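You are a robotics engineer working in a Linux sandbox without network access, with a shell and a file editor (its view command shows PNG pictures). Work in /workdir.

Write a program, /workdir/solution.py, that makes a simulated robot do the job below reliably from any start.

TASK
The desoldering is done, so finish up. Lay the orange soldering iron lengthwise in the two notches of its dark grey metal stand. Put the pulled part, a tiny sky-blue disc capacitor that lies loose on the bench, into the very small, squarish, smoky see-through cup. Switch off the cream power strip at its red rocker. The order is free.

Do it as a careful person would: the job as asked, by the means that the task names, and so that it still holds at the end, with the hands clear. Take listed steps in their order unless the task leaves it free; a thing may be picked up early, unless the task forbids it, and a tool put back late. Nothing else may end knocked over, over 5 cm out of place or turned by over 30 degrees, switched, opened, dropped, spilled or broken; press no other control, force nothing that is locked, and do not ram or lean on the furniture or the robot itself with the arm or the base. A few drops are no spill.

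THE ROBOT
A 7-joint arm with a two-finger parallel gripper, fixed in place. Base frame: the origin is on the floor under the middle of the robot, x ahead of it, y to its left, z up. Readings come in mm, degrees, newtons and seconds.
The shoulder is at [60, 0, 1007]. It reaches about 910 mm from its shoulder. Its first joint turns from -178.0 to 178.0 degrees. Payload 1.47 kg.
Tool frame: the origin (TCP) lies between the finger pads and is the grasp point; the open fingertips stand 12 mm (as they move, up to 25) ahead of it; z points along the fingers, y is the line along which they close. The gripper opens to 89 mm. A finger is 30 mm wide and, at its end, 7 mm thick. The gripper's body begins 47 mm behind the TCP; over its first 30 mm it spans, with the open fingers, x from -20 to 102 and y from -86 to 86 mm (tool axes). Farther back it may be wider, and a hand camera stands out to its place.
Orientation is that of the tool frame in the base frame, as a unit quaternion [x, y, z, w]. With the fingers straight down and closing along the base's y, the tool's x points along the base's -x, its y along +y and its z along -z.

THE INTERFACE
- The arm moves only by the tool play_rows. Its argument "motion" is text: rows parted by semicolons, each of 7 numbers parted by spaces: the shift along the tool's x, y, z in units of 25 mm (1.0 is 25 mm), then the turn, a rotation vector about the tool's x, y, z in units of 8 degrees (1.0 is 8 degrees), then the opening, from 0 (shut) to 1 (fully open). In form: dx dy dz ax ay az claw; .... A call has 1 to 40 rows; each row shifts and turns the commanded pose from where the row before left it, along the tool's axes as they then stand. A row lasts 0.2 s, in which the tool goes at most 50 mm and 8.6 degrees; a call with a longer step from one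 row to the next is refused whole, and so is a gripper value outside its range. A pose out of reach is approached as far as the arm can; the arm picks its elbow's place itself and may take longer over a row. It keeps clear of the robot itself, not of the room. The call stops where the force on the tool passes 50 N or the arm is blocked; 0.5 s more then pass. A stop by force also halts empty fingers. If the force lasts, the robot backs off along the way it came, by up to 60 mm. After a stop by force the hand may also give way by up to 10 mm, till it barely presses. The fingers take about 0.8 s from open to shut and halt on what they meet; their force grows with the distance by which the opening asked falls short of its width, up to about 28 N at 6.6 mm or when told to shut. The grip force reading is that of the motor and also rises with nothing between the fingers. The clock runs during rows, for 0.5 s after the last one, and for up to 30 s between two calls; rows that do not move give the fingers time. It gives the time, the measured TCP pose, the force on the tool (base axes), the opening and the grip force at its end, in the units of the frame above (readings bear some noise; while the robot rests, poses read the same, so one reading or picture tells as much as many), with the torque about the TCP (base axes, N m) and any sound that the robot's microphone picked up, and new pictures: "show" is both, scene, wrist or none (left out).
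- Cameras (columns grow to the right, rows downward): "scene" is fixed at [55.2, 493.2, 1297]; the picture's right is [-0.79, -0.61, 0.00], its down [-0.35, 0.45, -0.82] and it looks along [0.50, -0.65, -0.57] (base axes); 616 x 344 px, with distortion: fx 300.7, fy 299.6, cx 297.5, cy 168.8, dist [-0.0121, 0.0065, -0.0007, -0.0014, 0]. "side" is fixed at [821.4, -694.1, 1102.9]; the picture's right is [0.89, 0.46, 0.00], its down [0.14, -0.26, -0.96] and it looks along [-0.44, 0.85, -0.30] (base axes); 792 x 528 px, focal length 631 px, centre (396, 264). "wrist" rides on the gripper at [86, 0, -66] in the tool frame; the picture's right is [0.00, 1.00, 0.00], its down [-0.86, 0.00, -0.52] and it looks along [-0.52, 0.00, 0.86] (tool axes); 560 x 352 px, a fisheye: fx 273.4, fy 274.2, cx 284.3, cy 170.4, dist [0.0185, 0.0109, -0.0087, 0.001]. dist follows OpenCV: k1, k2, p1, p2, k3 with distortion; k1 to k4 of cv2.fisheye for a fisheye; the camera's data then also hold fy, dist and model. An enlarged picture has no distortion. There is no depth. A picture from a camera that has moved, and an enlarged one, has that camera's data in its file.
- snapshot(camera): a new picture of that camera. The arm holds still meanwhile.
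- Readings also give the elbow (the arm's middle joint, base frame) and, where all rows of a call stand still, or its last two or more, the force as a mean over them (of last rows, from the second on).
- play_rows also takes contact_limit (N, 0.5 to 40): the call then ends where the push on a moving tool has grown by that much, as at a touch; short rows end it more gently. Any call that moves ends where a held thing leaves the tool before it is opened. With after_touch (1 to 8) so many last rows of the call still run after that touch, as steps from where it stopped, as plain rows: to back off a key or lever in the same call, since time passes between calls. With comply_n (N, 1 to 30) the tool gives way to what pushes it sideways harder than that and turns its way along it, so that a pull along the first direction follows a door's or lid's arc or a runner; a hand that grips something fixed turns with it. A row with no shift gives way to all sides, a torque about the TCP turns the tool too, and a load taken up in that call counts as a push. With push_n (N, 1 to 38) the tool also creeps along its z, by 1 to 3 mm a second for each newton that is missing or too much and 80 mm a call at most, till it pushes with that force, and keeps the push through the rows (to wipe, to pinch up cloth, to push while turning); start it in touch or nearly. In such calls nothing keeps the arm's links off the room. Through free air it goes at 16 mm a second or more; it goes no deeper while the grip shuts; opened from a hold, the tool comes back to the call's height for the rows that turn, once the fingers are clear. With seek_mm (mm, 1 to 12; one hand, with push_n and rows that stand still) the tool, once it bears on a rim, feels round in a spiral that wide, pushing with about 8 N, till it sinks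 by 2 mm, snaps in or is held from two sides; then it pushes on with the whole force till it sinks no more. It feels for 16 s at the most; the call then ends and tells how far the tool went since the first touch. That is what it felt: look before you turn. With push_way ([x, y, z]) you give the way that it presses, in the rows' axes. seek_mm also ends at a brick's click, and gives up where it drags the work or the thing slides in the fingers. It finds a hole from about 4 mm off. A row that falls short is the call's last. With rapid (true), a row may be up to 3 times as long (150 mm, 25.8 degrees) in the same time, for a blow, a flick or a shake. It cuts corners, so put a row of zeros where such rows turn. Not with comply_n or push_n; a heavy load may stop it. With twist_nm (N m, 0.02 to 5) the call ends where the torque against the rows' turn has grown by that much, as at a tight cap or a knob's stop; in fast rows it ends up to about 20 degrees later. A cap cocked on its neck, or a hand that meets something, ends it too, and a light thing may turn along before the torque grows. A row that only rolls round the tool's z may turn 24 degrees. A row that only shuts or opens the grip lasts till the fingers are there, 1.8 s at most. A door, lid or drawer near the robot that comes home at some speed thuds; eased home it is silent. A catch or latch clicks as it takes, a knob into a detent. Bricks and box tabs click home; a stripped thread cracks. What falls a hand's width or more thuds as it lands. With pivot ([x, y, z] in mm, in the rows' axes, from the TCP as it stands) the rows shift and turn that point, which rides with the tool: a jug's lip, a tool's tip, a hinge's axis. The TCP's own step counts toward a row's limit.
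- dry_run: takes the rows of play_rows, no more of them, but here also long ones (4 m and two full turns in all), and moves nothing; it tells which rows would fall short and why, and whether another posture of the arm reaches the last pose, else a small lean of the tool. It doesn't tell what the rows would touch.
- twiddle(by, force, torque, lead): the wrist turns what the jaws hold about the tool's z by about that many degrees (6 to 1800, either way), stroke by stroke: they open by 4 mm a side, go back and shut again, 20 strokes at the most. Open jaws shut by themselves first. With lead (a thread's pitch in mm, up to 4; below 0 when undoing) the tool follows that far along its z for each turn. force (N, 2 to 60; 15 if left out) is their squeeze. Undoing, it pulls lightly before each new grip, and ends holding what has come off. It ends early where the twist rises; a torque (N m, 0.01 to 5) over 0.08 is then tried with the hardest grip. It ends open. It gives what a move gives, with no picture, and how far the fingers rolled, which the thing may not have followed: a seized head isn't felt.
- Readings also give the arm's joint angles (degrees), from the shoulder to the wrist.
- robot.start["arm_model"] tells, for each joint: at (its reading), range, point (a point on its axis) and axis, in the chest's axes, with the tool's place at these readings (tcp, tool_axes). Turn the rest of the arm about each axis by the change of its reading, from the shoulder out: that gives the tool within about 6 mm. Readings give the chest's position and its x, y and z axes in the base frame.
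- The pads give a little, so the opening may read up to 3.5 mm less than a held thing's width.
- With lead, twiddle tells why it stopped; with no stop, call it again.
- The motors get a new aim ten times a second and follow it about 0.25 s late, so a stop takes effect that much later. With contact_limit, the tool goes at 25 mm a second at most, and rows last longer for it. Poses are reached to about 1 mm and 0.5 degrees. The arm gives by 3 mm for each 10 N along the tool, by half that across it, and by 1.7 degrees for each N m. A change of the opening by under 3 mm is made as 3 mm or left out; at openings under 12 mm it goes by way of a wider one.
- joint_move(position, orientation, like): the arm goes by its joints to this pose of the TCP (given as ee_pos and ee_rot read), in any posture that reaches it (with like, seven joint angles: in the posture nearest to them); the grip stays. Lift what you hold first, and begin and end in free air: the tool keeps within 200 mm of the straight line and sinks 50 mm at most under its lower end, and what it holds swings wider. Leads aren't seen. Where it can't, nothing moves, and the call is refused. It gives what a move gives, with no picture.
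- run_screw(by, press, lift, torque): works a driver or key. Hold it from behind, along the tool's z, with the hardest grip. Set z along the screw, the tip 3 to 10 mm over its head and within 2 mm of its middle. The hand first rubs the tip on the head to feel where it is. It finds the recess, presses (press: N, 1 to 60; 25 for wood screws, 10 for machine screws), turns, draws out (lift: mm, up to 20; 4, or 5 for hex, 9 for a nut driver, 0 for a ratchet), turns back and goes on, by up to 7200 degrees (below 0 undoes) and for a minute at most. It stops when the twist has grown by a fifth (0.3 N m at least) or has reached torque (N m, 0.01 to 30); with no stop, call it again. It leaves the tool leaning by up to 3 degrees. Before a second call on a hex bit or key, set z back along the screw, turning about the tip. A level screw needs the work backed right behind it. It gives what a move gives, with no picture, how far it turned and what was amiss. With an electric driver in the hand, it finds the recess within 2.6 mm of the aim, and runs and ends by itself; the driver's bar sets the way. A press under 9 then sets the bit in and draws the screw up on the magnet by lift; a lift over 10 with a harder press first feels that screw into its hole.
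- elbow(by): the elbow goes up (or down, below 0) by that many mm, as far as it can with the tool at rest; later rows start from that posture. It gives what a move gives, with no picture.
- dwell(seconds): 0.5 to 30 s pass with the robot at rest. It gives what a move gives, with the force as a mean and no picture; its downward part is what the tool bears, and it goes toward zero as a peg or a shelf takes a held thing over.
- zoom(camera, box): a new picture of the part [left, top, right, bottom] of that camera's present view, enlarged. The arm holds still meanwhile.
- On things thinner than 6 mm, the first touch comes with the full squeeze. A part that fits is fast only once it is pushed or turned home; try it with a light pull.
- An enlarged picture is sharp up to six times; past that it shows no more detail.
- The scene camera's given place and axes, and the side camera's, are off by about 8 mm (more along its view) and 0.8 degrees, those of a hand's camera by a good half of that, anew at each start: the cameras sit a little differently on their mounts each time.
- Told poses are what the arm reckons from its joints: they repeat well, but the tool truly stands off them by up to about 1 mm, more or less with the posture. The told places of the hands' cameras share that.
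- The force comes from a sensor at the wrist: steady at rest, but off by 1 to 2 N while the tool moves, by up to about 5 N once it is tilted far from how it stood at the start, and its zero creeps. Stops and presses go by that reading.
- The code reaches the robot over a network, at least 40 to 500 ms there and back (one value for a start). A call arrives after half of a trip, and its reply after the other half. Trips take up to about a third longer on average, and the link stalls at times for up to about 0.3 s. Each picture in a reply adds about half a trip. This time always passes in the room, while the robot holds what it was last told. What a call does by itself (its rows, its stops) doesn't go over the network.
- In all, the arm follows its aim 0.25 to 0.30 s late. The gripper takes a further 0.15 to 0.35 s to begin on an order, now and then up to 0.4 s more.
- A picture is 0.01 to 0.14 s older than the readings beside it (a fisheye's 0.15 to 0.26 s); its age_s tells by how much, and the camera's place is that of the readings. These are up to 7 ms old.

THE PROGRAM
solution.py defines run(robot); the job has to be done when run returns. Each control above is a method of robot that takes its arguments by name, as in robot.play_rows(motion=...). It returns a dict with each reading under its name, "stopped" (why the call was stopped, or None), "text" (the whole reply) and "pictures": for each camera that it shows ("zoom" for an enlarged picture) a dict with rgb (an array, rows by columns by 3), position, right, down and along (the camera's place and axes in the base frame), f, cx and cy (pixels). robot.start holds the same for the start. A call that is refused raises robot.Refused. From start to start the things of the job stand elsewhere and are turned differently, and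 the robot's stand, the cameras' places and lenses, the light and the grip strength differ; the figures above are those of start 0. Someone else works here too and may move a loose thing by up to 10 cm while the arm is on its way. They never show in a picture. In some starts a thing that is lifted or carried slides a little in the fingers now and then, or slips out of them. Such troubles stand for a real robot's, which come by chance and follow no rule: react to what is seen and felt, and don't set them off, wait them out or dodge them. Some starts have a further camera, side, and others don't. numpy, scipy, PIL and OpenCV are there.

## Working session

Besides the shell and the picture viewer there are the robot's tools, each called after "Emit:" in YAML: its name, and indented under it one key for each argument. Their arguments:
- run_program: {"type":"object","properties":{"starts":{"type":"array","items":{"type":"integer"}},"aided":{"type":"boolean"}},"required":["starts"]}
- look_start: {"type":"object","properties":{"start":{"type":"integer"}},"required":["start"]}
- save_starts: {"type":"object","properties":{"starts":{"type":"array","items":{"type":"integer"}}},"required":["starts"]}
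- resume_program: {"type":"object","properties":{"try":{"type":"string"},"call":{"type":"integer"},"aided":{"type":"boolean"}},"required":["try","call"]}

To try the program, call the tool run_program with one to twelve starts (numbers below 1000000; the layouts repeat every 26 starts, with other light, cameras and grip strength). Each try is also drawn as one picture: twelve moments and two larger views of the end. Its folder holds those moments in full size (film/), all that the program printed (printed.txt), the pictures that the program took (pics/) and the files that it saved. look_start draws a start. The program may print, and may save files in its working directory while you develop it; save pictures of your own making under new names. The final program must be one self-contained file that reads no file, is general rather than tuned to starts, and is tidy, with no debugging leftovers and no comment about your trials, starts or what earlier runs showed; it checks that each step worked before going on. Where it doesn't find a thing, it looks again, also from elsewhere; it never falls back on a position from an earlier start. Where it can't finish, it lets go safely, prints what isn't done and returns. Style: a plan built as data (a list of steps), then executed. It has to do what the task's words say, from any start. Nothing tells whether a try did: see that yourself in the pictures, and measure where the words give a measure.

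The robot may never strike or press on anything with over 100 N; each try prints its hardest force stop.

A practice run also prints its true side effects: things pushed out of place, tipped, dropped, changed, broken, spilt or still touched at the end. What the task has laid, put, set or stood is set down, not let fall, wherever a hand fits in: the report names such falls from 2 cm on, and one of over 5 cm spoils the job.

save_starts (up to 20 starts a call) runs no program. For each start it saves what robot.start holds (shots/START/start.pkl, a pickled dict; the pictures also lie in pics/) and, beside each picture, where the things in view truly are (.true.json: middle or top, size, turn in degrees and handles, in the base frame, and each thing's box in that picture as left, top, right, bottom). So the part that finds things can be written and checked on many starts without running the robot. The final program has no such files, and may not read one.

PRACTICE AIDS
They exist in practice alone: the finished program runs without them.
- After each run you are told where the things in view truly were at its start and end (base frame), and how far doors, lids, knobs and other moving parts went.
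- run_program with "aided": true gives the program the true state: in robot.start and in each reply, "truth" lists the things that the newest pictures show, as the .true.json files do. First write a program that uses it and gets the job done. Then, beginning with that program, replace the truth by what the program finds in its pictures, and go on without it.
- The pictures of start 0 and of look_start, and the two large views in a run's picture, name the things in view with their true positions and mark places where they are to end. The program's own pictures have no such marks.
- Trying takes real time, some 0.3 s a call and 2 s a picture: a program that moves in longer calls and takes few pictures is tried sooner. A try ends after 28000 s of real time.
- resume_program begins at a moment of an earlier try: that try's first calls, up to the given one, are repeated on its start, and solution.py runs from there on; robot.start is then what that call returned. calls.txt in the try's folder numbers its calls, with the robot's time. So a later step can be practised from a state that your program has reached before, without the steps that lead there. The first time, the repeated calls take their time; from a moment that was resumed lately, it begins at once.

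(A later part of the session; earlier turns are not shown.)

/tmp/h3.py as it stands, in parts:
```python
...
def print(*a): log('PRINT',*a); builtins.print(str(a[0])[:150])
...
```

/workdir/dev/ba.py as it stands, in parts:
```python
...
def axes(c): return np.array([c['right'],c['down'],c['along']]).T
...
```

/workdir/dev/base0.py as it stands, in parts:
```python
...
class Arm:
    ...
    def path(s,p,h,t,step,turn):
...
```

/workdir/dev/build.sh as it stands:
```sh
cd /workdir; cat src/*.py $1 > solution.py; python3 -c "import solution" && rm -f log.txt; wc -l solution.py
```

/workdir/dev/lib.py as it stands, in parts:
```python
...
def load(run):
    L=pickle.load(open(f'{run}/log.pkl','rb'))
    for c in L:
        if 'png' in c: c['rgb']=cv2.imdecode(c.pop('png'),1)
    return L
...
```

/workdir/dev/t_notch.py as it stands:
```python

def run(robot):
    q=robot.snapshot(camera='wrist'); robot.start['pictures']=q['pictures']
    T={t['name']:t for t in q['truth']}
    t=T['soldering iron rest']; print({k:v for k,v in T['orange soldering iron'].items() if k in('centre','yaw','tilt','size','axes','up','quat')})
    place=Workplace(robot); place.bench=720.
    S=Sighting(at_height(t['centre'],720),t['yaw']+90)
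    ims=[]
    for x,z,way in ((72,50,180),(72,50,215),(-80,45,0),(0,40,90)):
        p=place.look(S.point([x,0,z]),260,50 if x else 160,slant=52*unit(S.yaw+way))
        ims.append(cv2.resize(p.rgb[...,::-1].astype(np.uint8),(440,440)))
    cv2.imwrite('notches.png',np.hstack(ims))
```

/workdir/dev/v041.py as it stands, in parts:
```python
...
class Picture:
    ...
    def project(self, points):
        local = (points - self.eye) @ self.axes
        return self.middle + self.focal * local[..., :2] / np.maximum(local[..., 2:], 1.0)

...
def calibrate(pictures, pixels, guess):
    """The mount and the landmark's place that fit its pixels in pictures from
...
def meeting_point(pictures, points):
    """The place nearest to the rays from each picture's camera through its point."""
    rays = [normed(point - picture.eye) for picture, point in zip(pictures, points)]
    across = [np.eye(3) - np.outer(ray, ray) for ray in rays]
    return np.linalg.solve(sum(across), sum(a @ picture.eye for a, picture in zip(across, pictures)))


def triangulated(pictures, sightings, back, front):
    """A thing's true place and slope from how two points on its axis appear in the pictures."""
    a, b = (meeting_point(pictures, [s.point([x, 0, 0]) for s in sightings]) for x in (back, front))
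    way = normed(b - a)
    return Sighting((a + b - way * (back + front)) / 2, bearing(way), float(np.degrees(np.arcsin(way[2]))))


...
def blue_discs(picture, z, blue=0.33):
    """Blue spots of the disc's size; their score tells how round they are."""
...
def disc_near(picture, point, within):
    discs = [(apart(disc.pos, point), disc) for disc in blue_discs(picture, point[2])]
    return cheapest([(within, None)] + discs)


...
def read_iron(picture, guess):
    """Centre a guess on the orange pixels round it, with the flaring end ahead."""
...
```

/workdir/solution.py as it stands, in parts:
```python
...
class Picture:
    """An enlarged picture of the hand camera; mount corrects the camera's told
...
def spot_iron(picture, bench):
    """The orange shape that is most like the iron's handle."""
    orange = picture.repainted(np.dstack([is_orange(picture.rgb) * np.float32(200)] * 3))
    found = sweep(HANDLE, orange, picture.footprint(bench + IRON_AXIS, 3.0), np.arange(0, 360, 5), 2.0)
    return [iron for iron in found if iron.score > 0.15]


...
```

View /tmp/show.png

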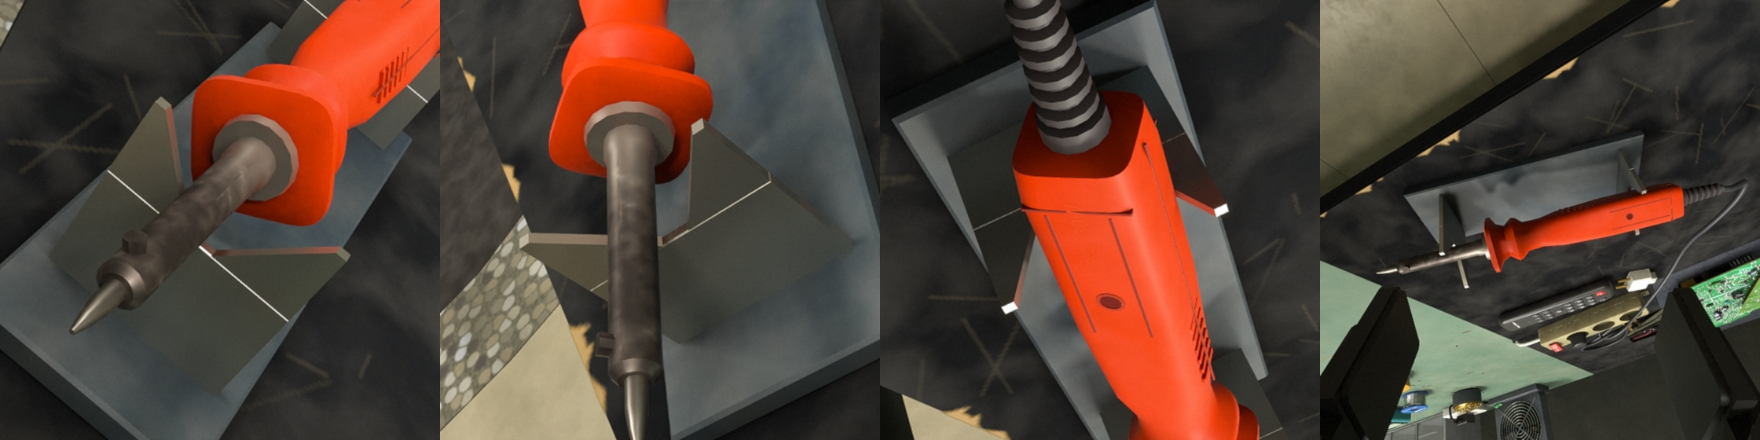

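Emit:
run_program:
  starts: [2601,5202,7804,10406,13007,15609,18210,20811,23415,28618,31222,33823]

```text
start 2601: the program ran to its end; ended at 386 s after 240 calls; force stops 0; side effects: none; picture: runs/043_start2601/film.png
truly, at the start (base frame, mm): orange soldering iron middle [533.0, 351.0, 736.0], turned -91.0 degrees; iron rest top [400.0, 426.0, 752.0], turned 17.0 degrees; sky blue disc capacitor middle [587.0, -16.0, 722.0], turned -91.0 degrees; small clear cup middle [435.0, 48.0, 730.0], turned 106.0 degrees; red strip switch middle [698.0, 151.0, 751.0], turned to 12.0 degrees (shut -12.0, open 12.0); small flux brush middle [571.0, -150.0, 724.0], turned -89.0 degrees; flux tin lid middle [625.0, -151.0, 739.0], turned -91.0 degrees
truly, at the end (base frame, mm): orange soldering iron middle [400.0, 429.0, 768.0], turned -73.0 degrees; iron rest top [400.0, 426.0, 752.0], turned 17.0 degrees; sky blue disc capacitor middle [431.0, 52.0, 728.0], turned -106.0 degrees; small clear cup middle [435.0, 48.0, 730.0], turned 106.0 degrees; red strip switch middle [697.0, 151.0, 751.0], turned to -12.0 degrees (shut -12.0, open 12.0); soldering iron rest middle [397.0, 438.0, 753.0], turned 17.0 degrees; cut-off white plug middle [628.0, 324.0, 727.0], turned -119.0 degrees; red handle housing middle [594.0, 576.0, 730.0], turned -90.0 degrees; black remote control middle [598.0, 205.0, 729.0], turned -9.0 degrees; cream wire offcut middle [633.0, 564.0, 733.0]
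truly, parts that move: red strip switch turns from -12 (shut) to 12 (open) degrees: 12 at the start, -12 to 12 on the way, -12 at the end; solder sucker release button slides from 0 (shut) to 3 (open) mm: -0 at the start, -0 to -0 on the way, -0 at the end; multimeter dial turns from 0 (shut) to 180 (open) degrees: 0 at the start, 0 to 0 on the way, 0 at the end; solder sucker plunger slides from 0 (shut) to 36 (open) mm: -0 at the start, -0 to -0 on the way, -0 at the end
The capacitor is in the cup, the strip is off and the iron lies in its stand.

start 5202: the program ran to its end; ended at 366 s after 242 calls; force stops 0; side effects: none; picture: runs/043_start5202/film.png
truly, at the start (base frame, mm): orange soldering iron middle [314.0, 417.0, 736.0], turned 54.0 degrees; iron rest top [307.0, 656.0, 752.0], turned -3.0 degrees; sky blue disc capacitor middle [524.0, 125.0, 722.0], turned -88.0 degrees; small clear cup middle [401.0, 86.0, 730.0], turned 44.0 degrees; red strip switch middle [628.0, 297.0, 751.0], turned to 12.0 degrees (shut -12.0, open 12.0); black remote control middle [526.0, 346.0, 729.0], turned -6.0 degrees; black iron plug middle [632.0, 339.0, 743.0], turned -88.0 degrees
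truly, at the end (base frame, mm): orange soldering iron middle [307.0, 656.0, 768.0], turned -93.0 degrees; iron rest top [307.0, 656.0, 752.0], turned -3.0 degrees; sky blue disc capacitor middle [399.0, 87.0, 726.0], turned -83.0 degrees; small clear cup middle [401.0, 86.0, 730.0], turned 44.0 degrees; red strip switch middle [627.0, 297.0, 751.0], turned to -12.0 degrees (shut -12.0, open 12.0); soldering iron rest middle [308.0, 668.0, 753.0], turned -3.0 degrees; red handle housing middle [505.0, 718.0, 730.0], turned -87.0 degrees; cream wire offcut middle [544.0, 707.0, 733.0]; tiny blue sensor board middle [572.0, 697.0, 724.0], turned -38.0 degrees; cut-off white plug middle [550.0, 467.0, 727.0], turned -116.0 degrees; jack lead's cut tail middle [560.0, 741.0, 721.0]; cut jack lead middle [573.0, 721.0, 722.0], turned -88.0 degrees; clipped capacitor leg middle [584.0, 659.0, 720.0], turned -88.0 degrees
truly, parts that move: red strip switch turns from -12 (shut) to 12 (open) degrees: 12 at the start, -12 to 12 on the way, -12 at the end; solder sucker plunger slides from 0 (shut) to 36 (open) mm: -0 at the start, -0 to -0 on the way, -0 at the end; multimeter dial turns from 0 (shut) to 180 (open) degrees: 0 at the start, 0 to 0 on the way, 0 at the end; solder sucker release button slides from 0 (shut) to 3 (open) mm: -0 at the start, -0 to -0 on the way, -0 at the end
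The capacitor is in the cup, the strip is off and the iron lies in its stand.

start 7804: the program ran to its end; ended at 333 s after 230 calls; force stops 0; side effects: none; picture: runs/043_start7804/film.png
truly, at the start (base frame, mm): orange soldering iron middle [466.0, 592.0, 738.0], turned -172.0 degrees; iron rest top [382.0, 383.0, 752.0], turned -25.0 degrees; sky blue disc capacitor middle [628.0, 136.0, 722.0], turned -87.0 degrees; small clear cup middle [415.0, -9.0, 730.0], turned 108.0 degrees; red strip switch middle [728.0, 310.0, 751.0], turned to 12.0 degrees (shut -12.0, open 12.0); soldering iron rest middle [387.0, 394.0, 753.0], turned -25.0 degrees; black remote control middle [625.0, 357.0, 729.0], turned -5.0 degrees
truly, at the end (base frame, mm): orange soldering iron middle [383.0, 383.0, 770.0], turned -114.0 degrees; iron rest top [382.0, 383.0, 752.0], turned -25.0 degrees; sky blue disc capacitor middle [410.0, -10.0, 726.0], turned -65.0 degrees; small clear cup middle [415.0, -9.0, 730.0], turned 108.0 degrees; red strip switch middle [727.0, 310.0, 751.0], turned to -12.0 degrees (shut -12.0, open 12.0); soldering iron rest middle [387.0, 394.0, 753.0], turned -25.0 degrees; soldering iron cord middle [605.0, 415.0, 744.0]; black remote control middle [625.0, 357.0, 729.0], turned -5.0 degrees; cut-off white plug middle [648.0, 479.0, 727.0], turned -115.0 degrees
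truly, parts that move: red strip switch turns from -12 (shut) to 12 (open) degrees: 12 at the start, -12 to 12 on the way, -12 at the end; solder sucker release button slides from 0 (shut) to 3 (open) mm: -0 at the start, -0 to -0 on the way, -0 at the end; multimeter dial turns from 0 (shut) to 180 (open) degrees: 0 at the start, 0 to 0 on the way, 0 at the end; solder sucker plunger slides from 0 (shut) to 36 (open) mm: -0 at the start, -0 to -0 on the way, -0 at the end
The capacitor is in the cup, the strip is off and the iron lies in its stand.

start 10406: the program ran to its end; ended at 327 s after 237 calls; force stops 0; side effects: none; picture: runs/043_start10406/film.png
truly, at the start (base frame, mm): orange soldering iron middle [418.0, 375.0, 737.0], turned -177.0 degrees; iron rest top [452.0, 152.0, 752.0], turned 13.0 degrees; sky blue disc capacitor middle [639.0, -57.0, 722.0], turned -87.0 degrees; small clear cup middle [471.0, -16.0, 730.0], turned -28.0 degrees; red strip switch middle [738.0, 118.0, 751.0], turned to 12.0 degrees (shut -12.0, open 12.0); soldering iron rest middle [449.0, 164.0, 753.0], turned 13.0 degrees
truly, at the end (base frame, mm): orange soldering iron middle [453.0, 152.0, 768.0], turned -77.0 degrees; iron rest top [452.0, 152.0, 752.0], turned 13.0 degrees; sky blue disc capacitor middle [467.0, -16.0, 727.0], turned -85.0 degrees; small clear cup middle [468.0, -17.0, 731.0], turned -29.0 degrees; red strip switch middle [737.0, 118.0, 751.0], turned to -12.0 degrees (shut -12.0, open 12.0); soldering iron rest middle [449.0, 164.0, 753.0], turned 13.0 degrees; soldering iron cord middle [623.0, 207.0, 739.0]; black remote control middle [634.0, 164.0, 729.0], turned -5.0 degrees; cut-off white plug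 middle [663.0, 281.0, 727.0], turned -109.0 degrees; black iron plug middle [740.0, 160.0, 743.0], turned -87.0 degrees
truly, parts that move: red strip switch turns from -12 (shut) to 12 (open) degrees: 12 at the start, -12 to 12 on the way, -12 at the end; solder sucker release button slides from 0 (shut) to 3 (open) mm: -0 at the start, -0 to -0 on the way, -0 at the end; multimeter dial turns from 0 (shut) to 180 (open) degrees: 0 at the start, 0 to 0 on the way, 0 at the end; solder sucker plunger slides from 0 (shut) to 36 (open) mm: -0 at the start, -0 to -0 on the way, -0 at the end
The capacitor is in the cup, the strip is off and the iron lies in its stand.

start 13007: the program ran to its end; ended at 448 s after 264 calls; force stops 0; side effects: none; picture: runs/043_start13007/film.png
truly, at the start (base frame, mm): orange soldering iron middle [498.0, 486.0, 738.0], turned -172.0 degrees; iron rest top [382.0, 217.0, 752.0], turned 169.0 degrees; sky blue disc capacitor middle [630.0, 35.0, 722.0], turned -85.0 degrees; small clear cup middle [571.0, 23.0, 730.0], turned -16.0 degrees; red strip switch middle [723.0, 212.0, 751.0], turned to 12.0 degrees (shut -12.0, open 12.0); soldering iron rest middle [380.0, 206.0, 753.0], turned 169.0 degrees; black remote control middle [619.0, 256.0, 729.0], turned -3.0 degrees; soldering iron cord middle [642.0, 322.0, 737.0]
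truly, at the end (base frame, mm): orange soldering iron middle [382.0, 219.0, 768.0], turned 80.0 degrees; iron rest top [382.0, 217.0, 752.0], turned 169.0 degrees; sky blue disc capacitor middle [571.0, 23.0, 726.0], turned -80.0 degrees; small clear cup middle [571.0, 23.0, 730.0], turned -16.0 degrees; red strip switch middle [722.0, 212.0, 751.0], turned to -11.8 degrees (shut -12.0, open 12.0); soldering iron rest middle [380.0, 206.0, 753.0], turned 169.0 degrees; black remote control middle [619.0, 256.0, 729.0], turned -3.0 degrees; soldering iron cord middle [675.0, 299.0, 743.0]; black iron plug middle [725.0, 255.0, 743.0], turned -85.0 degrees; cut-off white plug middle [638.0, 378.0, 727.0], turned -112.0 degrees; small flux brush middle [627.0, -100.0, 724.0], turned -83.0 degrees
truly, parts that move: red strip switch turns from -12 (shut) to 12 (open) degrees: 12 at the start, -11.8 to 12 on the way, -11.8 at the end; multimeter dial turns from 0 (shut) to 180 (open) degrees: 0 at the start, 0 to 0 on the way, 0 at the end; solder sucker plunger slides from 0 (shut) to 36 (open) mm: -0 at the start, -0 to -0 on the way, -0 at the end
Setback while trying to lay the iron in its stand: the iron is not where it was
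The capacitor is in the cup, the strip is off and the iron lies in its stand.

start 15609: the program ran to its end; ended at 357 s after 237 calls; force stops 0; side effects: none; picture: runs/043_start15609/film.png
truly, at the start (base frame, mm): orange soldering iron middle [430.0, 539.0, 736.0], turned 5.0 degrees; iron rest top [344.0, 215.0, 752.0], turned -12.0 degrees; sky blue disc capacitor middle [548.0, 59.0, 722.0], turned -91.0 degrees; small clear cup middle [567.0, 123.0, 730.0], turned -82.0 degrees; red strip switch middle [659.0, 227.0, 751.0], turned to 12.0 degrees (shut -12.0, open 12.0); small flux brush middle [533.0, -75.0, 724.0], turned -89.0 degrees; flux tin lid middle [587.0, -75.0, 739.0], turned -91.0 degrees; tin of flux paste middle [587.0, -75.0, 730.0], turned -91.0 degrees; block battery middle [626.0, -186.0, 744.0], turned -81.0 degrees; blue solder sucker middle [550.0, -228.0, 730.0], turned -91.0 degrees; reel of solder wire middle [712.0, -135.0, 737.0], turned -91.0 degrees; solder sucker plunger middle [549.0, -338.0, 730.0], slid to -0.0 (shut 0.0, open 36.0); soldering iron rest middle [346.0, 227.0, 753.0], turned -12.0 degrees; multimeter dial middle [713.0, -277.0, 757.0], turned to 0.0 degrees (shut 0.0, open 180.0); teal multimeter middle [724.0, -277.0, 741.0], turned -91.0 degrees; steel parts dish middle [373.0, -393.0, 741.0], turned -91.0 degrees
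truly, at the end (base frame, mm): orange soldering iron middle [343.0, 214.0, 768.0], turned -102.0 degrees; iron rest top [344.0, 215.0, 752.0], turned -12.0 degrees; sky blue disc capacitor middle [562.0, 124.0, 728.0], turned -62.0 degrees; small clear cup middle [567.0, 123.0, 730.0], turned -82.0 degrees; red strip switch middle [658.0, 227.0, 751.0], turned to -12.0 degrees (shut -12.0, open 12.0); soldering iron rest middle [346.0, 227.0, 753.0], turned -12.0 degrees; black remote control middle [559.0, 280.0, 729.0], turned -9.0 degrees
truly, parts that move: red strip switch turns from -12 (shut) to 12 (open) degrees: 12 at the start, -12 to 12 on the way, -12 at the end; solder sucker plunger slides from 0 (shut) to 36 (open) mm: -0 at the start, -0 to -0 on the way, -0 at the end; multimeter dial turns from 0 (shut) to 180 (open) degrees: 0 at the start, 0 to 0 on the way, 0 at the end; solder sucker release button slides from 0 (shut) to 3 (open) mm: -0 at the start, -0 to -0 on the way, -0 at the end
The capacitor is in the cup, the strip is off and the iron lies in its stand.

start 18210: the program ran to its end; ended at 420 s after 236 calls; force stops 0; side effects: none; picture: runs/043_start18210/film.png
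truly, at the start (base frame, mm): orange soldering iron middle [322.0, 392.0, 738.0], turned -168.0 degrees; iron rest top [337.0, 242.0, 752.0], turned 155.0 degrees; sky blue disc capacitor middle [518.0, 4.0, 722.0], turned -87.0 degrees; small clear cup middle [353.0, -100.0, 730.0], turned -128.0 degrees; red strip switch middle [618.0, 177.0, 751.0], turned to 12.0 degrees (shut -12.0, open 12.0); black remote control middle [516.0, 225.0, 729.0], turned -5.0 degrees; soldering iron cord middle [474.0, 258.0, 730.0]; soldering iron rest middle [332.0, 231.0, 753.0], turned 155.0 degrees; black iron plug middle [622.0, 220.0, 743.0], turned -87.0 degrees; flux tin lid middle [563.0, -128.0, 739.0], turned -87.0 degrees; small flux brush middle [510.0, -131.0, 724.0], turned -85.0 degrees; tin of flux paste middle [563.0, -128.0, 730.0], turned -87.0 degrees; cut-off white plug middle [539.0, 346.0, 727.0], turned -115.0 degrees
truly, at the end (base frame, mm): orange soldering iron middle [338.0, 242.0, 768.0], turned 65.0 degrees; iron rest top [337.0, 242.0, 752.0], turned 155.0 degrees; sky blue disc capacitor middle [352.0, -101.0, 726.0], turned -53.0 degrees; small clear cup middle [353.0, -100.0, 730.0], turned -128.0 degrees; red strip switch middle [617.0, 177.0, 751.0], turned to -12.0 degrees (shut -12.0, open 12.0); soldering iron rest middle [332.0, 231.0, 753.0], turned 155.0 degrees; black remote control middle [516.0, 225.0, 729.0], turned -5.0 degrees; soldering iron cord middle [553.0, 205.0, 733.0]; black iron plug middle [622.0, 220.0, 743.0], turned -87.0 degrees; cut-off white plug middle [539.0, 346.0, 727.0], turned -115.0 degrees; small flux brush middle [510.0, -131.0, 724.0], turned -85.0 degrees; long brown button board middle [709.0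, 298.0, 726.0], turned -84.0 degrees; flux tin lid middle [563.0, -128.0, 739.0], turned -87.0 degrees; red speaker wire middle [708.0, 306.0, 723.0]
truly, parts that move: red strip switch turns from -12 (shut) to 12 (open) degrees: 12 at the start, -12 to 12 on the way, -12 at the end; solder sucker release button slides from 0 (shut) to 3 (open) mm: -0 at the start, -0 to -0 on the way, -0 at the end; multimeter dial turns from 0 (shut) to 180 (open) degrees: 0 at the start, 0 to 0 on the way, 0 at the end; solder sucker plunger slides from 0 (shut) to 36 (open) mm: -0 at the start, -0 to -0 on the way, -0 at the end
The capacitor is in the cup, the strip is off and the iron lies in its stand.

start 20811: the program ran to its end; ended at 401 s after 240 calls; force stops 0; side effects: none; picture: runs/043_start20811/film.png
truly, at the start (base frame, mm): orange soldering iron middle [338.0, 672.0, 736.0], turned -84.0 degrees; iron rest top [263.0, 377.0, 752.0], turned -17.0 degrees; sky blue disc capacitor middle [522.0, 163.0, 722.0], turned -83.0 degrees; small clear cup middle [480.0, -6.0, 730.0], turned -121.0 degrees; red strip switch middle [610.0, 343.0, 751.0], turned to 12.0 degrees (shut -12.0, open 12.0); flux tin lid middle [577.0, 35.0, 739.0], turned -83.0 degrees; block battery middle [630.0, -70.0, 744.0], turned -73.0 degrees; blue solder sucker middle [560.0, -121.0, 730.0], turned -83.0 degrees; small flux brush middle [524.0, 28.0, 724.0], turned -81.0 degrees; tin of flux paste middle [577.0, 35.0, 730.0], turned -83.0 degrees; reel of solder wire middle [709.0, -8.0, 737.0], turned -83.0 degrees; multimeter dial middle [729.0, -149.0, 757.0], turned to 0.0 degrees (shut 0.0, open 180.0); solder sucker plunger middle [573.0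, -230.0, 730.0], slid to -0.0 (shut 0.0, open 36.0); teal multimeter middle [740.0, -147.0, 741.0], turned -83.0 degrees; blackened glass fuse middle [417.0, -316.0, 737.0], turned -53.0 degrees; steel parts dish middle [406.0, -307.0, 741.0], turned -83.0 degrees
truly, at the end (base frame, mm): orange soldering iron middle [263.0, 378.0, 768.0], turned -106.0 degrees; iron rest top [263.0, 376.0, 752.0], turned -17.0 degrees; small clear cup middle [480.0, -6.0, 730.0], turned -121.0 degrees; red strip switch middle [609.0, 343.0, 751.0], turned to -12.0 degrees (shut -12.0, open 12.0); soldering iron rest middle [266.0, 388.0, 753.0], turned -17.0 degrees; black remote control middle [504.0, 384.0, 729.0], turned -1.0 degrees; cut-off white plug middle [518.0, 506.0, 727.0], turned -111.0 degrees
truly, parts that move: red strip switch turns from -12 (shut) to 12 (open) degrees: 12 at the start, -12 to 12 on the way, -12 at the end; multimeter dial turns from 0 (shut) to 180 (open) degrees: 0 at the start, 0 to 0 on the way, 0 at the end; solder sucker plunger slides from 0 (shut) to 36 (open) mm: -0 at the start, -0 to -0 on the way, -0 at the end; solder sucker release button slides from 0 (shut) to 3 (open) mm: -0 at the start, -0 to -0 on the way, -0 at the end
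The capacitor is in the cup, the strip is off and the iron lies in its stand.

start 23415: the program ran to its end; ended at 400 s after 235 calls; force stops 0; side effects: none; picture: runs/043_start23415/film.png
truly, at the start (base frame, mm): orange soldering iron middle [568.0, 504.0, 736.0], turned -89.0 degrees; iron rest top [439.0, 474.0, 752.0], turned 68.0 degrees; sky blue disc capacitor middle [634.0, 138.0, 722.0], turned -89.0 degrees; small clear cup middle [437.0, 82.0, 730.0], turned 141.0 degrees; red strip switch middle [740.0, 308.0, 751.0], turned to 12.0 degrees (shut -12.0, open 12.0); soldering iron rest middle [428.0, 479.0, 753.0], turned 68.0 degrees; black remote control middle [638.0, 359.0, 729.0], turned -7.0 degrees; cut-off white plug middle [665.0, 480.0, 727.0], turned -117.0 degrees; black iron plug middle [744.0, 351.0, 743.0], turned -89.0 degrees
truly, at the end (base frame, mm): orange soldering iron middle [439.0, 475.0, 768.0], turned -22.0 degrees; iron rest top [439.0, 474.0, 752.0], turned 68.0 degrees; sky blue disc capacitor middle [438.0, 83.0, 726.0], turned -94.0 degrees; small clear cup middle [437.0, 82.0, 730.0], turned 141.0 degrees; red strip switch middle [738.0, 308.0, 751.0], turned to -12.0 degrees (shut -12.0, open 12.0); soldering iron rest middle [428.0, 479.0, 753.0], turned 68.0 degrees; black remote control middle [638.0, 359.0, 729.0], turned -7.0 degrees; cut-off white plug middle [665.0, 480.0, 727.0], turned -117.0 degrees; black iron plug middle [744.0, 351.0, 743.0], turned -89.0 degrees
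truly, parts that move: red strip switch turns from -12 (shut) to 12 (open) degrees: 12 at the start, -12 to 12 on the way, -12 at the end; solder sucker plunger slides from 0 (shut) to 36 (open) mm: -0 at the start, -0 to -0 on the way, -0 at the end; solder sucker release button slides from 0 (shut) to 3 (open) mm: -0 at the start, -0 to -0 on the way, -0 at the end; multimeter dial turns from 0 (shut) to 180 (open) degrees: 0 at the start, 0 to 0 on the way, 0 at the end
The capacitor is in the cup, the strip is off and the iron lies in its stand.

start 28618: the program ran to its end; ended at 333 s after 234 calls; force stops 0; side effects: none; picture: runs/043_start28618/film.png
truly, at the start (base frame, mm): orange soldering iron middle [580.0, 290.0, 736.0], turned 85.0 degrees; iron rest top [446.0, 415.0, 752.0], turned -39.0 degrees; sky blue disc capacitor middle [642.0, -8.0, 722.0], turned -96.0 degrees; small clear cup middle [505.0, -89.0, 730.0], turned -71.0 degrees; red strip switch middle [768.0, 147.0, 751.0], turned to 12.0 degrees (shut -12.0, open 12.0); small flux brush middle [614.0, -141.0, 724.0], turned -94.0 degrees; flux tin lid middle [667.0, -146.0, 739.0], turned -96.0 degrees; tin of flux paste middle [667.0, -146.0, 730.0], turned -96.0 degrees
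truly, at the end (base frame, mm): orange soldering iron middle [446.0, 419.0, 769.0], turned -129.0 degrees; iron rest top [445.0, 416.0, 752.0], turned -39.0 degrees; sky blue disc capacitor middle [504.0, -88.0, 726.0], turned -92.0 degrees; small clear cup middle [505.0, -89.0, 730.0], turned -71.0 degrees; red strip switch middle [767.0, 148.0, 751.0], turned to -12.0 degrees (shut -12.0, open 12.0); soldering iron rest middle [453.0, 425.0, 753.0], turned -39.0 degrees; cut-off white plug middle [715.0, 327.0, 727.0], turned -124.0 degrees; red handle housing middle [705.0, 581.0, 730.0], turned -95.0 degrees
truly, parts that move: red strip switch turns from -12 (shut) to 12 (open) degrees: 12 at the start, -12 to 12 on the way, -12 at the end; multimeter dial turns from 0 (shut) to 180 (open) degrees: 0 at the start, 0 to 0 on the way, 0 at the end; solder sucker plunger slides from 0 (shut) to 36 (open) mm: -0 at the start, -0 to -0 on the way, -0 at the end; solder sucker release button slides from 0 (shut) to 3 (open) mm: -0 at the start, -0 to -0 on the way, -0 at the end
The capacitor is in the cup, the strip is off and the iron lies in its stand.

start 31222: the program ran to its end; ended at 371 s after 234 calls; force stops 0; side effects: none; picture: runs/043_start31222/film.png
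truly, at the start (base frame, mm): orange soldering iron middle [481.0, 415.0, 738.0], turned -174.0 degrees; iron rest top [504.0, 211.0, 752.0], turned -19.0 degrees; sky blue disc capacitor middle [665.0, 9.0, 722.0], turned -90.0 degrees; small clear cup middle [405.0, 17.0, 730.0], turned -69.0 degrees; red strip switch middle [774.0, 178.0, 751.0], turned to 12.0 degrees (shut -12.0, open 12.0); small flux brush middle [651.0, -125.0, 724.0], turned -88.0 degrees
truly, at the end (base frame, mm): orange soldering iron middle [505.0, 211.0, 768.0], turned -109.0 degrees; iron rest top [504.0, 211.0, 752.0], turned -19.0 degrees; sky blue disc capacitor middle [404.0, 18.0, 726.0], turned -86.0 degrees; small clear cup middle [405.0, 17.0, 730.0], turned -69.0 degrees; red strip switch middle [773.0, 178.0, 751.0], turned to -12.0 degrees (shut -12.0, open 12.0); soldering iron rest middle [508.0, 222.0, 753.0], turned -19.0 degrees; soldering iron cord middle [628.0, 209.0, 737.0]; black remote control middle [674.0, 231.0, 729.0], turned -8.0 degrees; cut-off white plug middle [703.0, 350.0, 727.0], turned -118.0 degrees; black iron plug middle [779.0, 220.0, 743.0], turned -90.0 degrees
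truly, parts that move: red strip switch turns from -12 (shut) to 12 (open) degrees: 12 at the start, -12 to 12 on the way, -12 at the end; solder sucker plunger slides from 0 (shut) to 36 (open) mm: -0 at the start, -0 to -0 on the way, -0 at the end; multimeter dial turns from 0 (shut) to 180 (open) degrees: 0 at the start, 0 to 0 on the way, 0 at the end
The capacitor is in the cup, the strip is off and the iron lies in its stand.

start 33823: the program ran to its end; ended at 392 s after 263 calls; force stops 0; side effects: none; picture: runs/043_start33823/film.png
truly, at the start (base frame, mm): orange soldering iron middle [623.0, 289.0, 736.0], turned -96.0 degrees; iron rest top [469.0, 249.0, 752.0], turned 45.0 degrees; sky blue disc capacitor middle [647.0, -82.0, 722.0], turned -96.0 degrees; small clear cup middle [403.0, -49.0, 730.0], turned -159.0 degrees; red strip switch middle [771.0, 75.0, 751.0], turned to 12.0 degrees (shut -12.0, open 12.0); soldering iron rest middle [460.0, 258.0, 753.0], turned 45.0 degrees; black remote control middle [676.0, 137.0, 729.0], turned -14.0 degrees
truly, at the end (base frame, mm): orange soldering iron middle [470.0, 249.0, 768.0], turned -45.0 degrees; iron rest top [469.0, 249.0, 752.0], turned 45.0 degrees; sky blue disc capacitor middle [409.0, -44.0, 729.0], turned -108.0 degrees; small clear cup middle [404.0, -49.0, 730.0], turned -159.0 degrees; red strip switch middle [770.0, 75.0, 751.0], turned to -12.0 degrees (shut -12.0, open 12.0); soldering iron rest middle [461.0, 258.0, 753.0], turned 45.0 degrees; black remote control middle [676.0, 137.0, 729.0], turned -14.0 degrees; cut-off white plug middle [716.0, 254.0, 727.0], turned -124.0 degrees; black iron plug middle [781.0, 116.0, 743.0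], turned -96.0 degrees
truly, parts that move: red strip switch turns from -12 (shut) to 12 (open) degrees: 12 at the start, -12 to 12 on the way, -12 at the end; solder sucker release button slides from 0 (shut) to 3 (open) mm: -0 at the start, -0 to -0 on the way, -0 at the end; multimeter dial turns from 0 (shut) to 180 (open) degrees: 0 at the start, 0 to 0 on the way, 0 at the end; solder sucker plunger slides from 0 (shut) to 36 (open) mm: -0 at the start, -0 to -0 on the way, -0 at the end
Setback while trying to put the capacitor into the cup: stopped in row 2: the held thing left the tool; the commanded pose is now the measured one
Setback while trying to lay the iron in its stand: stopped in row 8: the held thing left the tool; the commanded pose is now the measured one
The capacitor is in the cup, the strip is off and the iron lies in its stand.
```

```bash
cd /workdir && python3 - <<'EOF'
import glob,cv2,json,numpy as np,sys
sys.dont_write_bytecode=True
import solution as S
def row(d,sl):
    fs=sorted(glob.glob(f'runs/{d}/pics/*_zoom.png'))[sl]; ims=[]
    for f in fs:
        im=cv2.resize(cv2.imread(f),(230,230),interpolation=cv2.INTER_AREA); cv2.putText(im,d[9:]+' '+f.split('/')[-1][:3],(3,14),0,0.45,(0,255,255),1); ims.append(im)
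    return np.hstack(ims),fs
r,fs=row('043_start13007',slice(-22,-15))
for f in sorted(glob.glob('runs/043_start13007/pics/*_zoom.png'))[-23:-12]:
    c=json.load(open(f[:-3]+'json')); c=c.get('camera',c) if isinstance(c.get('camera'),dict) else c
    c['rgb']=cv2.imread(f)[...,::-1]
    try:
        s=S.spot_iron(S.Picture(c),720); print(f[-12:-9],[(x.pos.round().tolist(),x.yaw) for x in s])
    except Exception as e: print(repr(e),list(c)); break
cv2.imwrite('/tmp/show.png',np.vstack([row('043_start20811',slice(-7,None))[0],r,row('043_start7804',slice(-7,None))[0],row('043_start10406',slice(-7,None))[0]]))
EOF
md5sum solution.py; ls
```

```text
202 []
206 []
210 [([504.0, 489.0, 736.0], 10.0)]
213 [([502.0, 496.0, 736.0], 10.0)]
216 [([505.0, 490.0, 736.0], 10.0)]
221 [([502.0, 485.0, 736.0], 10.0)]
227 []
231 [([502.0, 497.0, 736.0], 10.0)]
234 [([505.0, 491.0, 736.0], 10.0)]
238 [([504.0, 488.0, 736.0], 10.0)]
248 [([461.0, 486.0, 736.0], 95.0)]
0101e7ee57a38244498af313fe10fe27  solution.py
dev
pics
runs
shots
solution.py
src
start0
```

View /tmp/show.png

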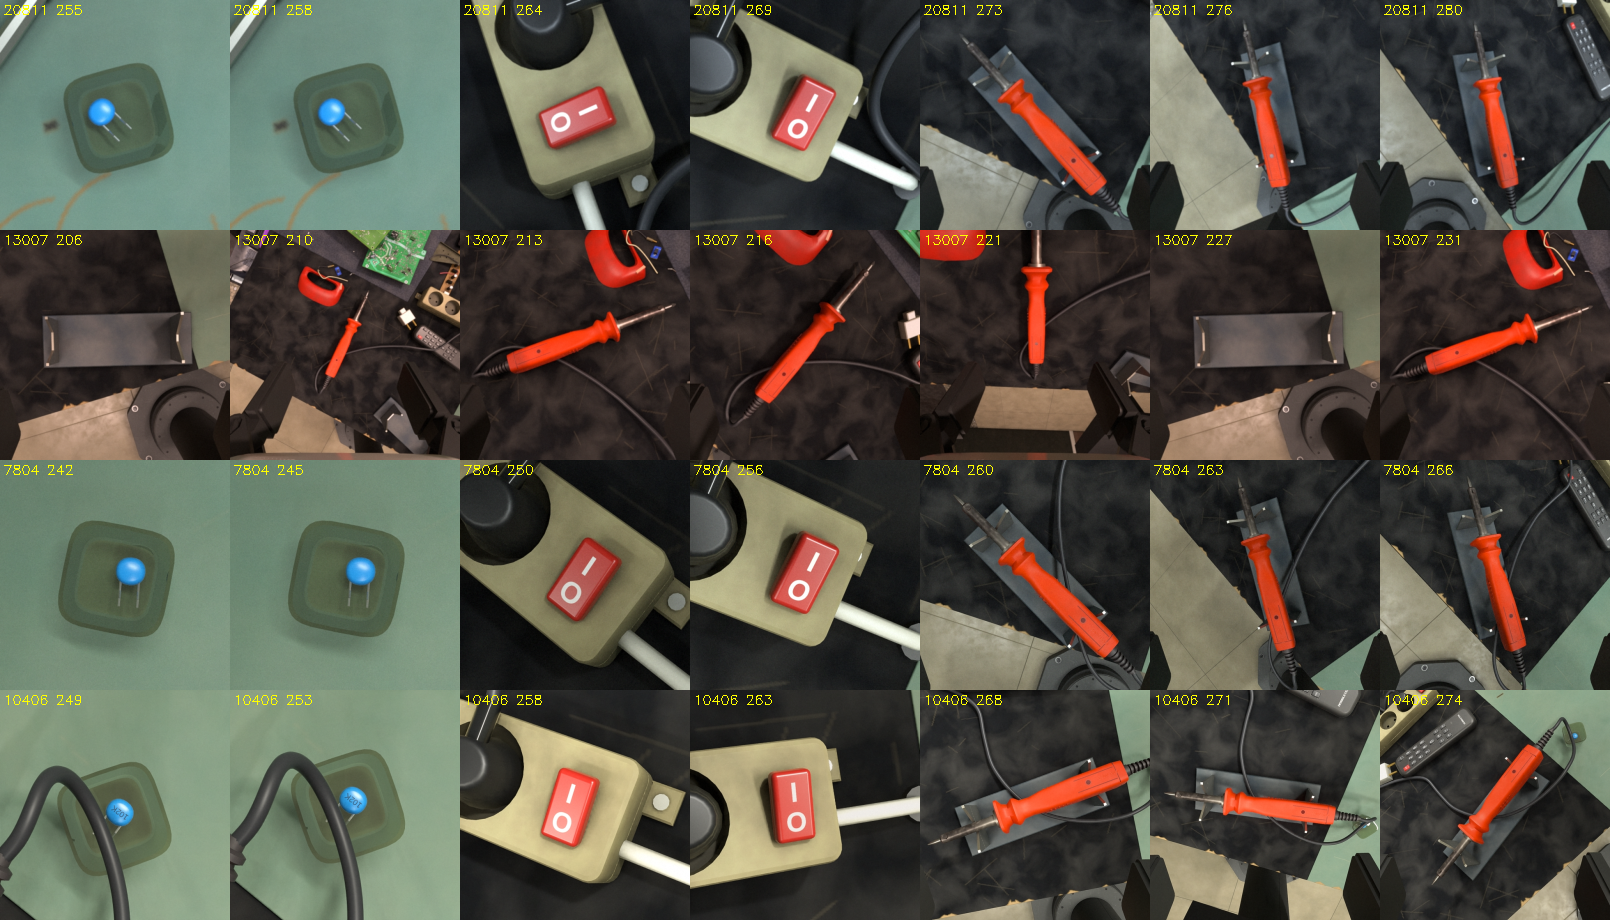

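```bash
cd /workdir && sed -i 's/((72,50,180),(72,50,215),(-80,45,0),(0,40,90))/((72,50,180),(-80,45,-40),(-80,45,0),(-80,45,-90))/' dev/t_notch.py && sh dev/build.sh dev/t_notch.py; awk 'NR>=160&&NR<=200{printf "%d:%s%.1f ", $1, substr($4,1,1), $2-p} {p=$2}' runs/043_start7804/calls.txt
```

```text
1425 solution.py
160:z0.2 161:j3.3 162:d1.3 163:z0.1 164:j3.1 165:d1.3 166:z0.1 167:j2.8 168:p1.0 169:d1.3 170:z0.1 171:p1.8 172:p3.3 173:p1.5 174:p2.3 175:p7.1 176:d1.2 177:z0.2 178:p3.2 179:d1.3 180:z0.1 181:p1.4 182:p5.4 183:p1.5 184:p1.5 185:p1.5 186:p1.5 187:p1.1 188:p1.3 189:p1.1 190:p1.7 191:p1.1 192:j2.5 193:d1.2 194:z0.1 195:p1.3 196:d1.2 197:z0.2 198:j3.4 199:d1.3 200:z0.1 
```

Emit:
resume_program:
  try: "043_start7804"
  call: 230
  aided: true

```text
start 7804: the program ran to its end; ended at 363 s after 20 calls; force stops 0; side effects: none; picture: runs/044_start7804/film.png
truly, at the start (base frame, mm): orange soldering iron middle [466.0, 592.0, 738.0], turned -172.0 degrees; iron rest top [382.0, 383.0, 752.0], turned -25.0 degrees; sky blue disc capacitor middle [628.0, 136.0, 722.0], turned -87.0 degrees; small clear cup middle [415.0, -9.0, 730.0], turned 108.0 degrees; red strip switch middle [728.0, 310.0, 751.0], turned to 12.0 degrees (shut -12.0, open 12.0); soldering iron rest middle [387.0, 394.0, 753.0], turned -25.0 degrees; black remote control middle [625.0, 357.0, 729.0], turned -5.0 degrees
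truly, at the end (base frame, mm): orange soldering iron middle [383.0, 383.0, 770.0], turned -114.0 degrees; iron rest top [382.0, 383.0, 752.0], turned -25.0 degrees; sky blue disc capacitor middle [410.0, -10.0, 726.0], turned -65.0 degrees; small clear cup middle [415.0, -9.0, 730.0], turned 108.0 degrees; red strip switch middle [727.0, 310.0, 751.0], turned to -12.0 degrees (shut -12.0, open 12.0); soldering iron rest middle [387.0, 394.0, 753.0], turned -25.0 degrees; soldering iron cord middle [605.0, 415.0, 744.0]; black remote control middle [625.0, 357.0, 729.0], turned -5.0 degrees
truly, parts that move: red strip switch turns from -12 (shut) to 12 (open) degrees: 12 at the start, -12 to 12 on the way, -12 at the end; multimeter dial turns from 0 (shut) to 180 (open) degrees: 0 at the start, 0 to 0 on the way, 0 at the end; solder sucker plunger slides from 0 (shut) to 36 (open) mm: -0 at the start, -0 to -0 on the way, -0 at the end
{'centre': [383.0, 383.0, 770.0], 'size': [287.0, 39.0, 37.0], 'yaw': -114.0, 'tilt': 8}
```

```bash
cd /workdir && cp dev/v041.py solution.py; md5sum solution.py; cp runs/044_*/notches.png /tmp/show.png
```

```text
0101e7ee57a38244498af313fe10fe27  solution.py
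```

View /tmp/show.png

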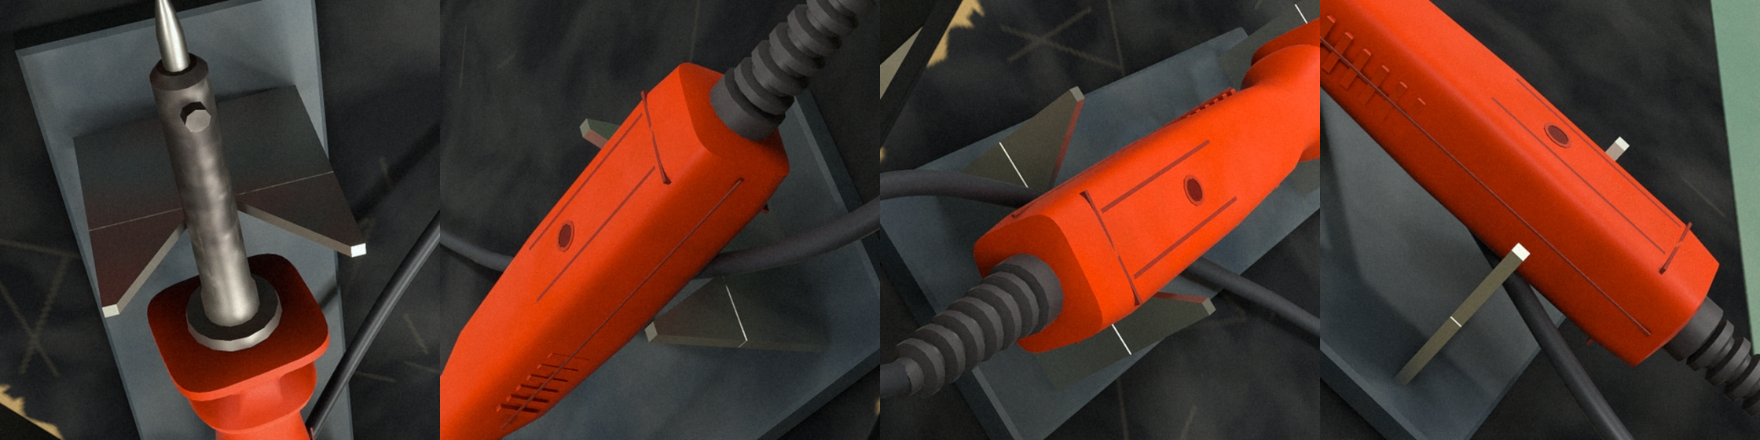

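```bash
cd /workdir && cat > solution.py <<'EOF'
def run(robot):
    s=robot.start
    print(s['time_s'],s['ee_pos'],s['force'],s['stopped'])
EOF
python3 - <<'EOF'
import glob,re
out=[]
for f in sorted(glob.glob('/workdir/runs/0[234]*/log.txt')):
    s=open(f).read()
    b=re.search(r'LOCATED the iron\'s stand \[.*? ([\d.]+) *\] yaw',s)
    if not b: continue
    for m in re.finditer(r'STEP lower_iron_into_notches\n(.*?)STEP let_go(.*?)CHECK iron_is_in_stand',s,re.S):
        z=[round(float(q)-float(b.group(1))-61.5,1) for q in re.findall(r', ([\d.]+)\] F .*?the force on the tool changed',m.group(1))]
        l=re.search(r'LOCATED the iron \[.*? ([\d.]+) *\] yaw \S+ rise (\S+)',m.group(2))
        out.append('%s:%s z%.1f r%s'%(f.split('/')[-2][9:],','.join(map(str,z)),float(l.group(1))-float(b.group(1))-48,l.group(2)))
print(' | '.join(out))
EOF
```

```text
1:1.3 z1.5 r1.3 | 3:1.5 z3.5 r1.1 | 4:2.2 z0.7 r0.7 | 5:5.2,5.1 z5.6 r2.4 | 5:3.5 z6.7 r1.7 | 5:5.2,5.1 z3.0 r0.5 | 6:1.0 z4.5 r0.1 | 7:-0.6 z-0.8 r-0.2 | 8:3.9 z2.9 r0.2 | 1:-0.3 z-1.5 r0.7 | 10:-0.4 z0.8 r0.6 | 11:-2.6 z2.3 r0.6 | 12:1.1 z0.5 r-0.2 | 13:-0.4 z-1.8 r0.4 | 14:1.3 z1.5 r0.6 | 15:4.6 z3.0 r0.4 | 16:1.8 z1.2 r0.5 | 2:3.1 z-1.9 r0.3 | 9:1.2 z2.4 r0.5 | 14:5.9,5.9 z1.9 r0.7 | 14:0.9 z0.9 r0.6 | 17:0.5 z0.7 r0.3 | 18:1.6 z2.0 r0.2 | 19:0.4 z1.6 r0.1 | 20:1.3 z1.2 r0.5 | 22:0.2 z1.6 r0.5 | 23:1.1 z1.6 r0.6 | 24:1.5 z1.1 r0.3 | 25:-0.3 z-0.1 r0.6 | 21:7.6,0.5 z1.1 r0.5 | 26:-0.4 z0.3 r0.4 | 29:1.4 z4.3 r2.1 | 33:0.6 z1.8 r0.3 | 36:0.5 z1.4 r0.3 | 26:0.0 z0.5 r0.4 | 29:2.2 z5.0 r2.1 | 29:3.2 z1.9 r-0.2 | 26:0.6 z0.2 r0.3 | 31:2.7 z4.2 r3.0 | 31:6.3,6.3 z5.0 r2.5 | 31:2.5 z2.0 r0.1 | 32:1.7 z1.1 r-0.0 | 35:2.4 z1.0 r0.5 | 39:1.8 z1.0 r0.4 | 26:0.6 z0.6 r0.3 | 32:0.8 z1.2 r-0.2 | 35:4.0 z1.0 r0.4 | 41:7.0,6.2,5.3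 z1.7 r0.5 | 104:2.0 z1.1 r-0.1 | 123:1.6 z1.4 r0.2 | 58:0.6 z1.3 r0.0 | 84:1.7 z1.8 r-0.1
```

Emit:
resume_program:
  try: "043_start7804"
  call: 182

```text
start 7804: the program ran to its end; ended at 270 s after 0 calls; force stops 0; side effects: soldering iron is still touched; picture: runs/045_start7804/film.png
truly, at the start (base frame, mm): orange soldering iron middle [466.0, 592.0, 738.0], turned -172.0 degrees; iron rest top [382.0, 383.0, 752.0], turned -25.0 degrees; sky blue disc capacitor middle [628.0, 136.0, 722.0], turned -87.0 degrees; small clear cup middle [415.0, -9.0, 730.0], turned 108.0 degrees; red strip switch middle [728.0, 310.0, 751.0], turned to 12.0 degrees (shut -12.0, open 12.0); soldering iron rest middle [387.0, 394.0, 753.0], turned -25.0 degrees; black remote control middle [625.0, 357.0, 729.0], turned -5.0 degrees
truly, at the end (base frame, mm): orange soldering iron middle [383.0, 384.0, 770.0], turned -115.0 degrees; iron rest top [382.0, 383.0, 752.0], turned -25.0 degrees; sky blue disc capacitor middle [410.0, -10.0, 726.0], turned -65.0 degrees; small clear cup middle [415.0, -9.0, 730.0], turned 108.0 degrees; red strip switch middle [727.0, 310.0, 751.0], turned to -12.0 degrees (shut -12.0, open 12.0); soldering iron rest middle [387.0, 394.0, 753.0], turned -25.0 degrees; soldering iron cord middle [605.0, 415.0, 744.0]; black remote control middle [625.0, 357.0, 729.0], turned -5.0 degrees; cut-off white plug middle [648.0, 479.0, 727.0], turned -115.0 degrees; black iron plug middle [731.0, 352.0, 743.0], turned -87.0 degrees; red handle housing middle [598.0, 728.0, 730.0], turned -86.0 degrees; cream wire offcut middle [638.0, 719.0, 733.0]; tiny blue sensor board middle [666.0, 708.0, 724.0], turned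 -37.0 degrees; small flux brush middle [621.0, 1.0, 724.0], turned -85.0 degrees; long brown button board middle [818.0, 431.0, 726.0], turned -84.0 degrees
truly, parts that move: red strip switch turns from -12 (shut) to 12 (open) degrees: 12 at the start, -12 to 12 on the way, -12 at the end; multimeter dial turns from 0 (shut) to 180 (open) degrees: 0 at the start, 0 to 0 on the way, 0 at the end; solder sucker plunger slides from 0 (shut) to 36 (open) mm: -0 at the start, -0 to -0 on the way, -0 at the end
270.1 [377.1, 372.9, 785.0] [0.4, -0.1, 0.2] stopped in row 24: the force on the tool changed by as much as was asked; the commanded pose now lies on the row's line, as far along as the tool got
```

```bash
cd /workdir && cp dev/v041.py solution.py; md5sum solution.py
```

```text
0101e7ee57a38244498af313fe10fe27  solution.py
```

```bash
cd /workdir && cat > dev/t_rise.py <<'EOF'
import glob,cv2,json,numpy as np,sys
sys.dont_write_bytecode=True; sys.path.insert(0,'/workdir/dev')
import v041 as S
def load(f,m=np.zeros(6)):
    c=json.load(open(f[:-3]+'json')); c=c['camera'] if isinstance(c.get('camera'),dict) else c
    c['rgb']=cv2.imread(f)[...,::-1]; return S.Picture(c,m)
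out=[]
for d in sorted(sum((glob.glob('/workdir/runs/%s*'%p) for p in sys.argv[1:]),[])):
    fs=sorted(glob.glob(d+'/pics/*_zoom.png'))
    ps=[load(f) for f in fs[7:16]]
    g=S.meeting_point(ps,[p.eye+p.axes[:,2]*200 for p in ps]); g[2]=722
    q=[(p,S.disc_near(p,g,25)) for p in ps]; q=[(p,p.project(x.pos)) for p,x in q if x]
    m,pos,_=S.calibrate(*zip(*q),g)
    ps=[load(f,m) for f in fs[-2:]]
    G=S.spot_iron(ps[0],752)[0]
    for _ in range(2): G=S.triangulated(ps,[S.read_iron(p,G) for p in ps],-80,30)
    out.append((round(G.rise,1),d.split('start')[1]))
    if d.endswith('7804'): print(m.round(2).tolist(),pos)
print(' '.join('%s:%s'%(b,a) for a,b in sorted(out)))
EOF
python3 dev/t_rise.py 030 031 041 043
```

```text
Traceback (most recent call last):
  File "/workdir/dev/t_rise.py", line 13, in <module>
    m,pos,_=S.calibrate(*zip(*q),g)
            ~~~~~~~~~~~^^^^^^^^^^^^
TypeError: calibrate() missing 2 required positional arguments: 'pixels' and 'guess'
```

```bash
cd /workdir && python3 - <<'EOF'
s=open('dev/t_rise.py').read()
s=s.replace("g=S.meeting_point(ps,[p.eye+p.axes[:,2]*200 for p in ps]); g[2]=722","g=np.median([x.pos for p in ps for x in S.blue_discs(p,722)],0)")
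open('dev/t_rise.py','w').write(s)
EOF
python3 dev/t_rise.py 030 031 041 043
```

```text
[-0.17, -0.5, 11.67, 0.07, 0.02, -0.41] [627.59102745 133.34953289 722.97243677]
7804:-0.8 104:-0.2 110:-0.2 116:-0.2 10406:0.0 910012:0.0 130000:0.1 13007:0.1 28618:0.1 112:0.2 118:0.2 122:0.2 780019:0.2 113:0.3 123:0.3 15609:0.3 23415:0.3 260008:0.3 114:0.4 117:0.4 119:0.4 126:0.4 127:0.4 128:0.4 129:0.4 108:0.5 120:0.5 121:0.5 124:0.5 31222:0.5 78021:0.5 106:0.6 18210:0.6 33823:0.6 390013:0.6 650017:0.6 111:0.7 520016:0.7 5202:0.7 125:0.8 20811:0.8 52005:0.8 115:0.9 105:1.0 107:1.4 26003:1.4 109:1.6 2601:1.6
```

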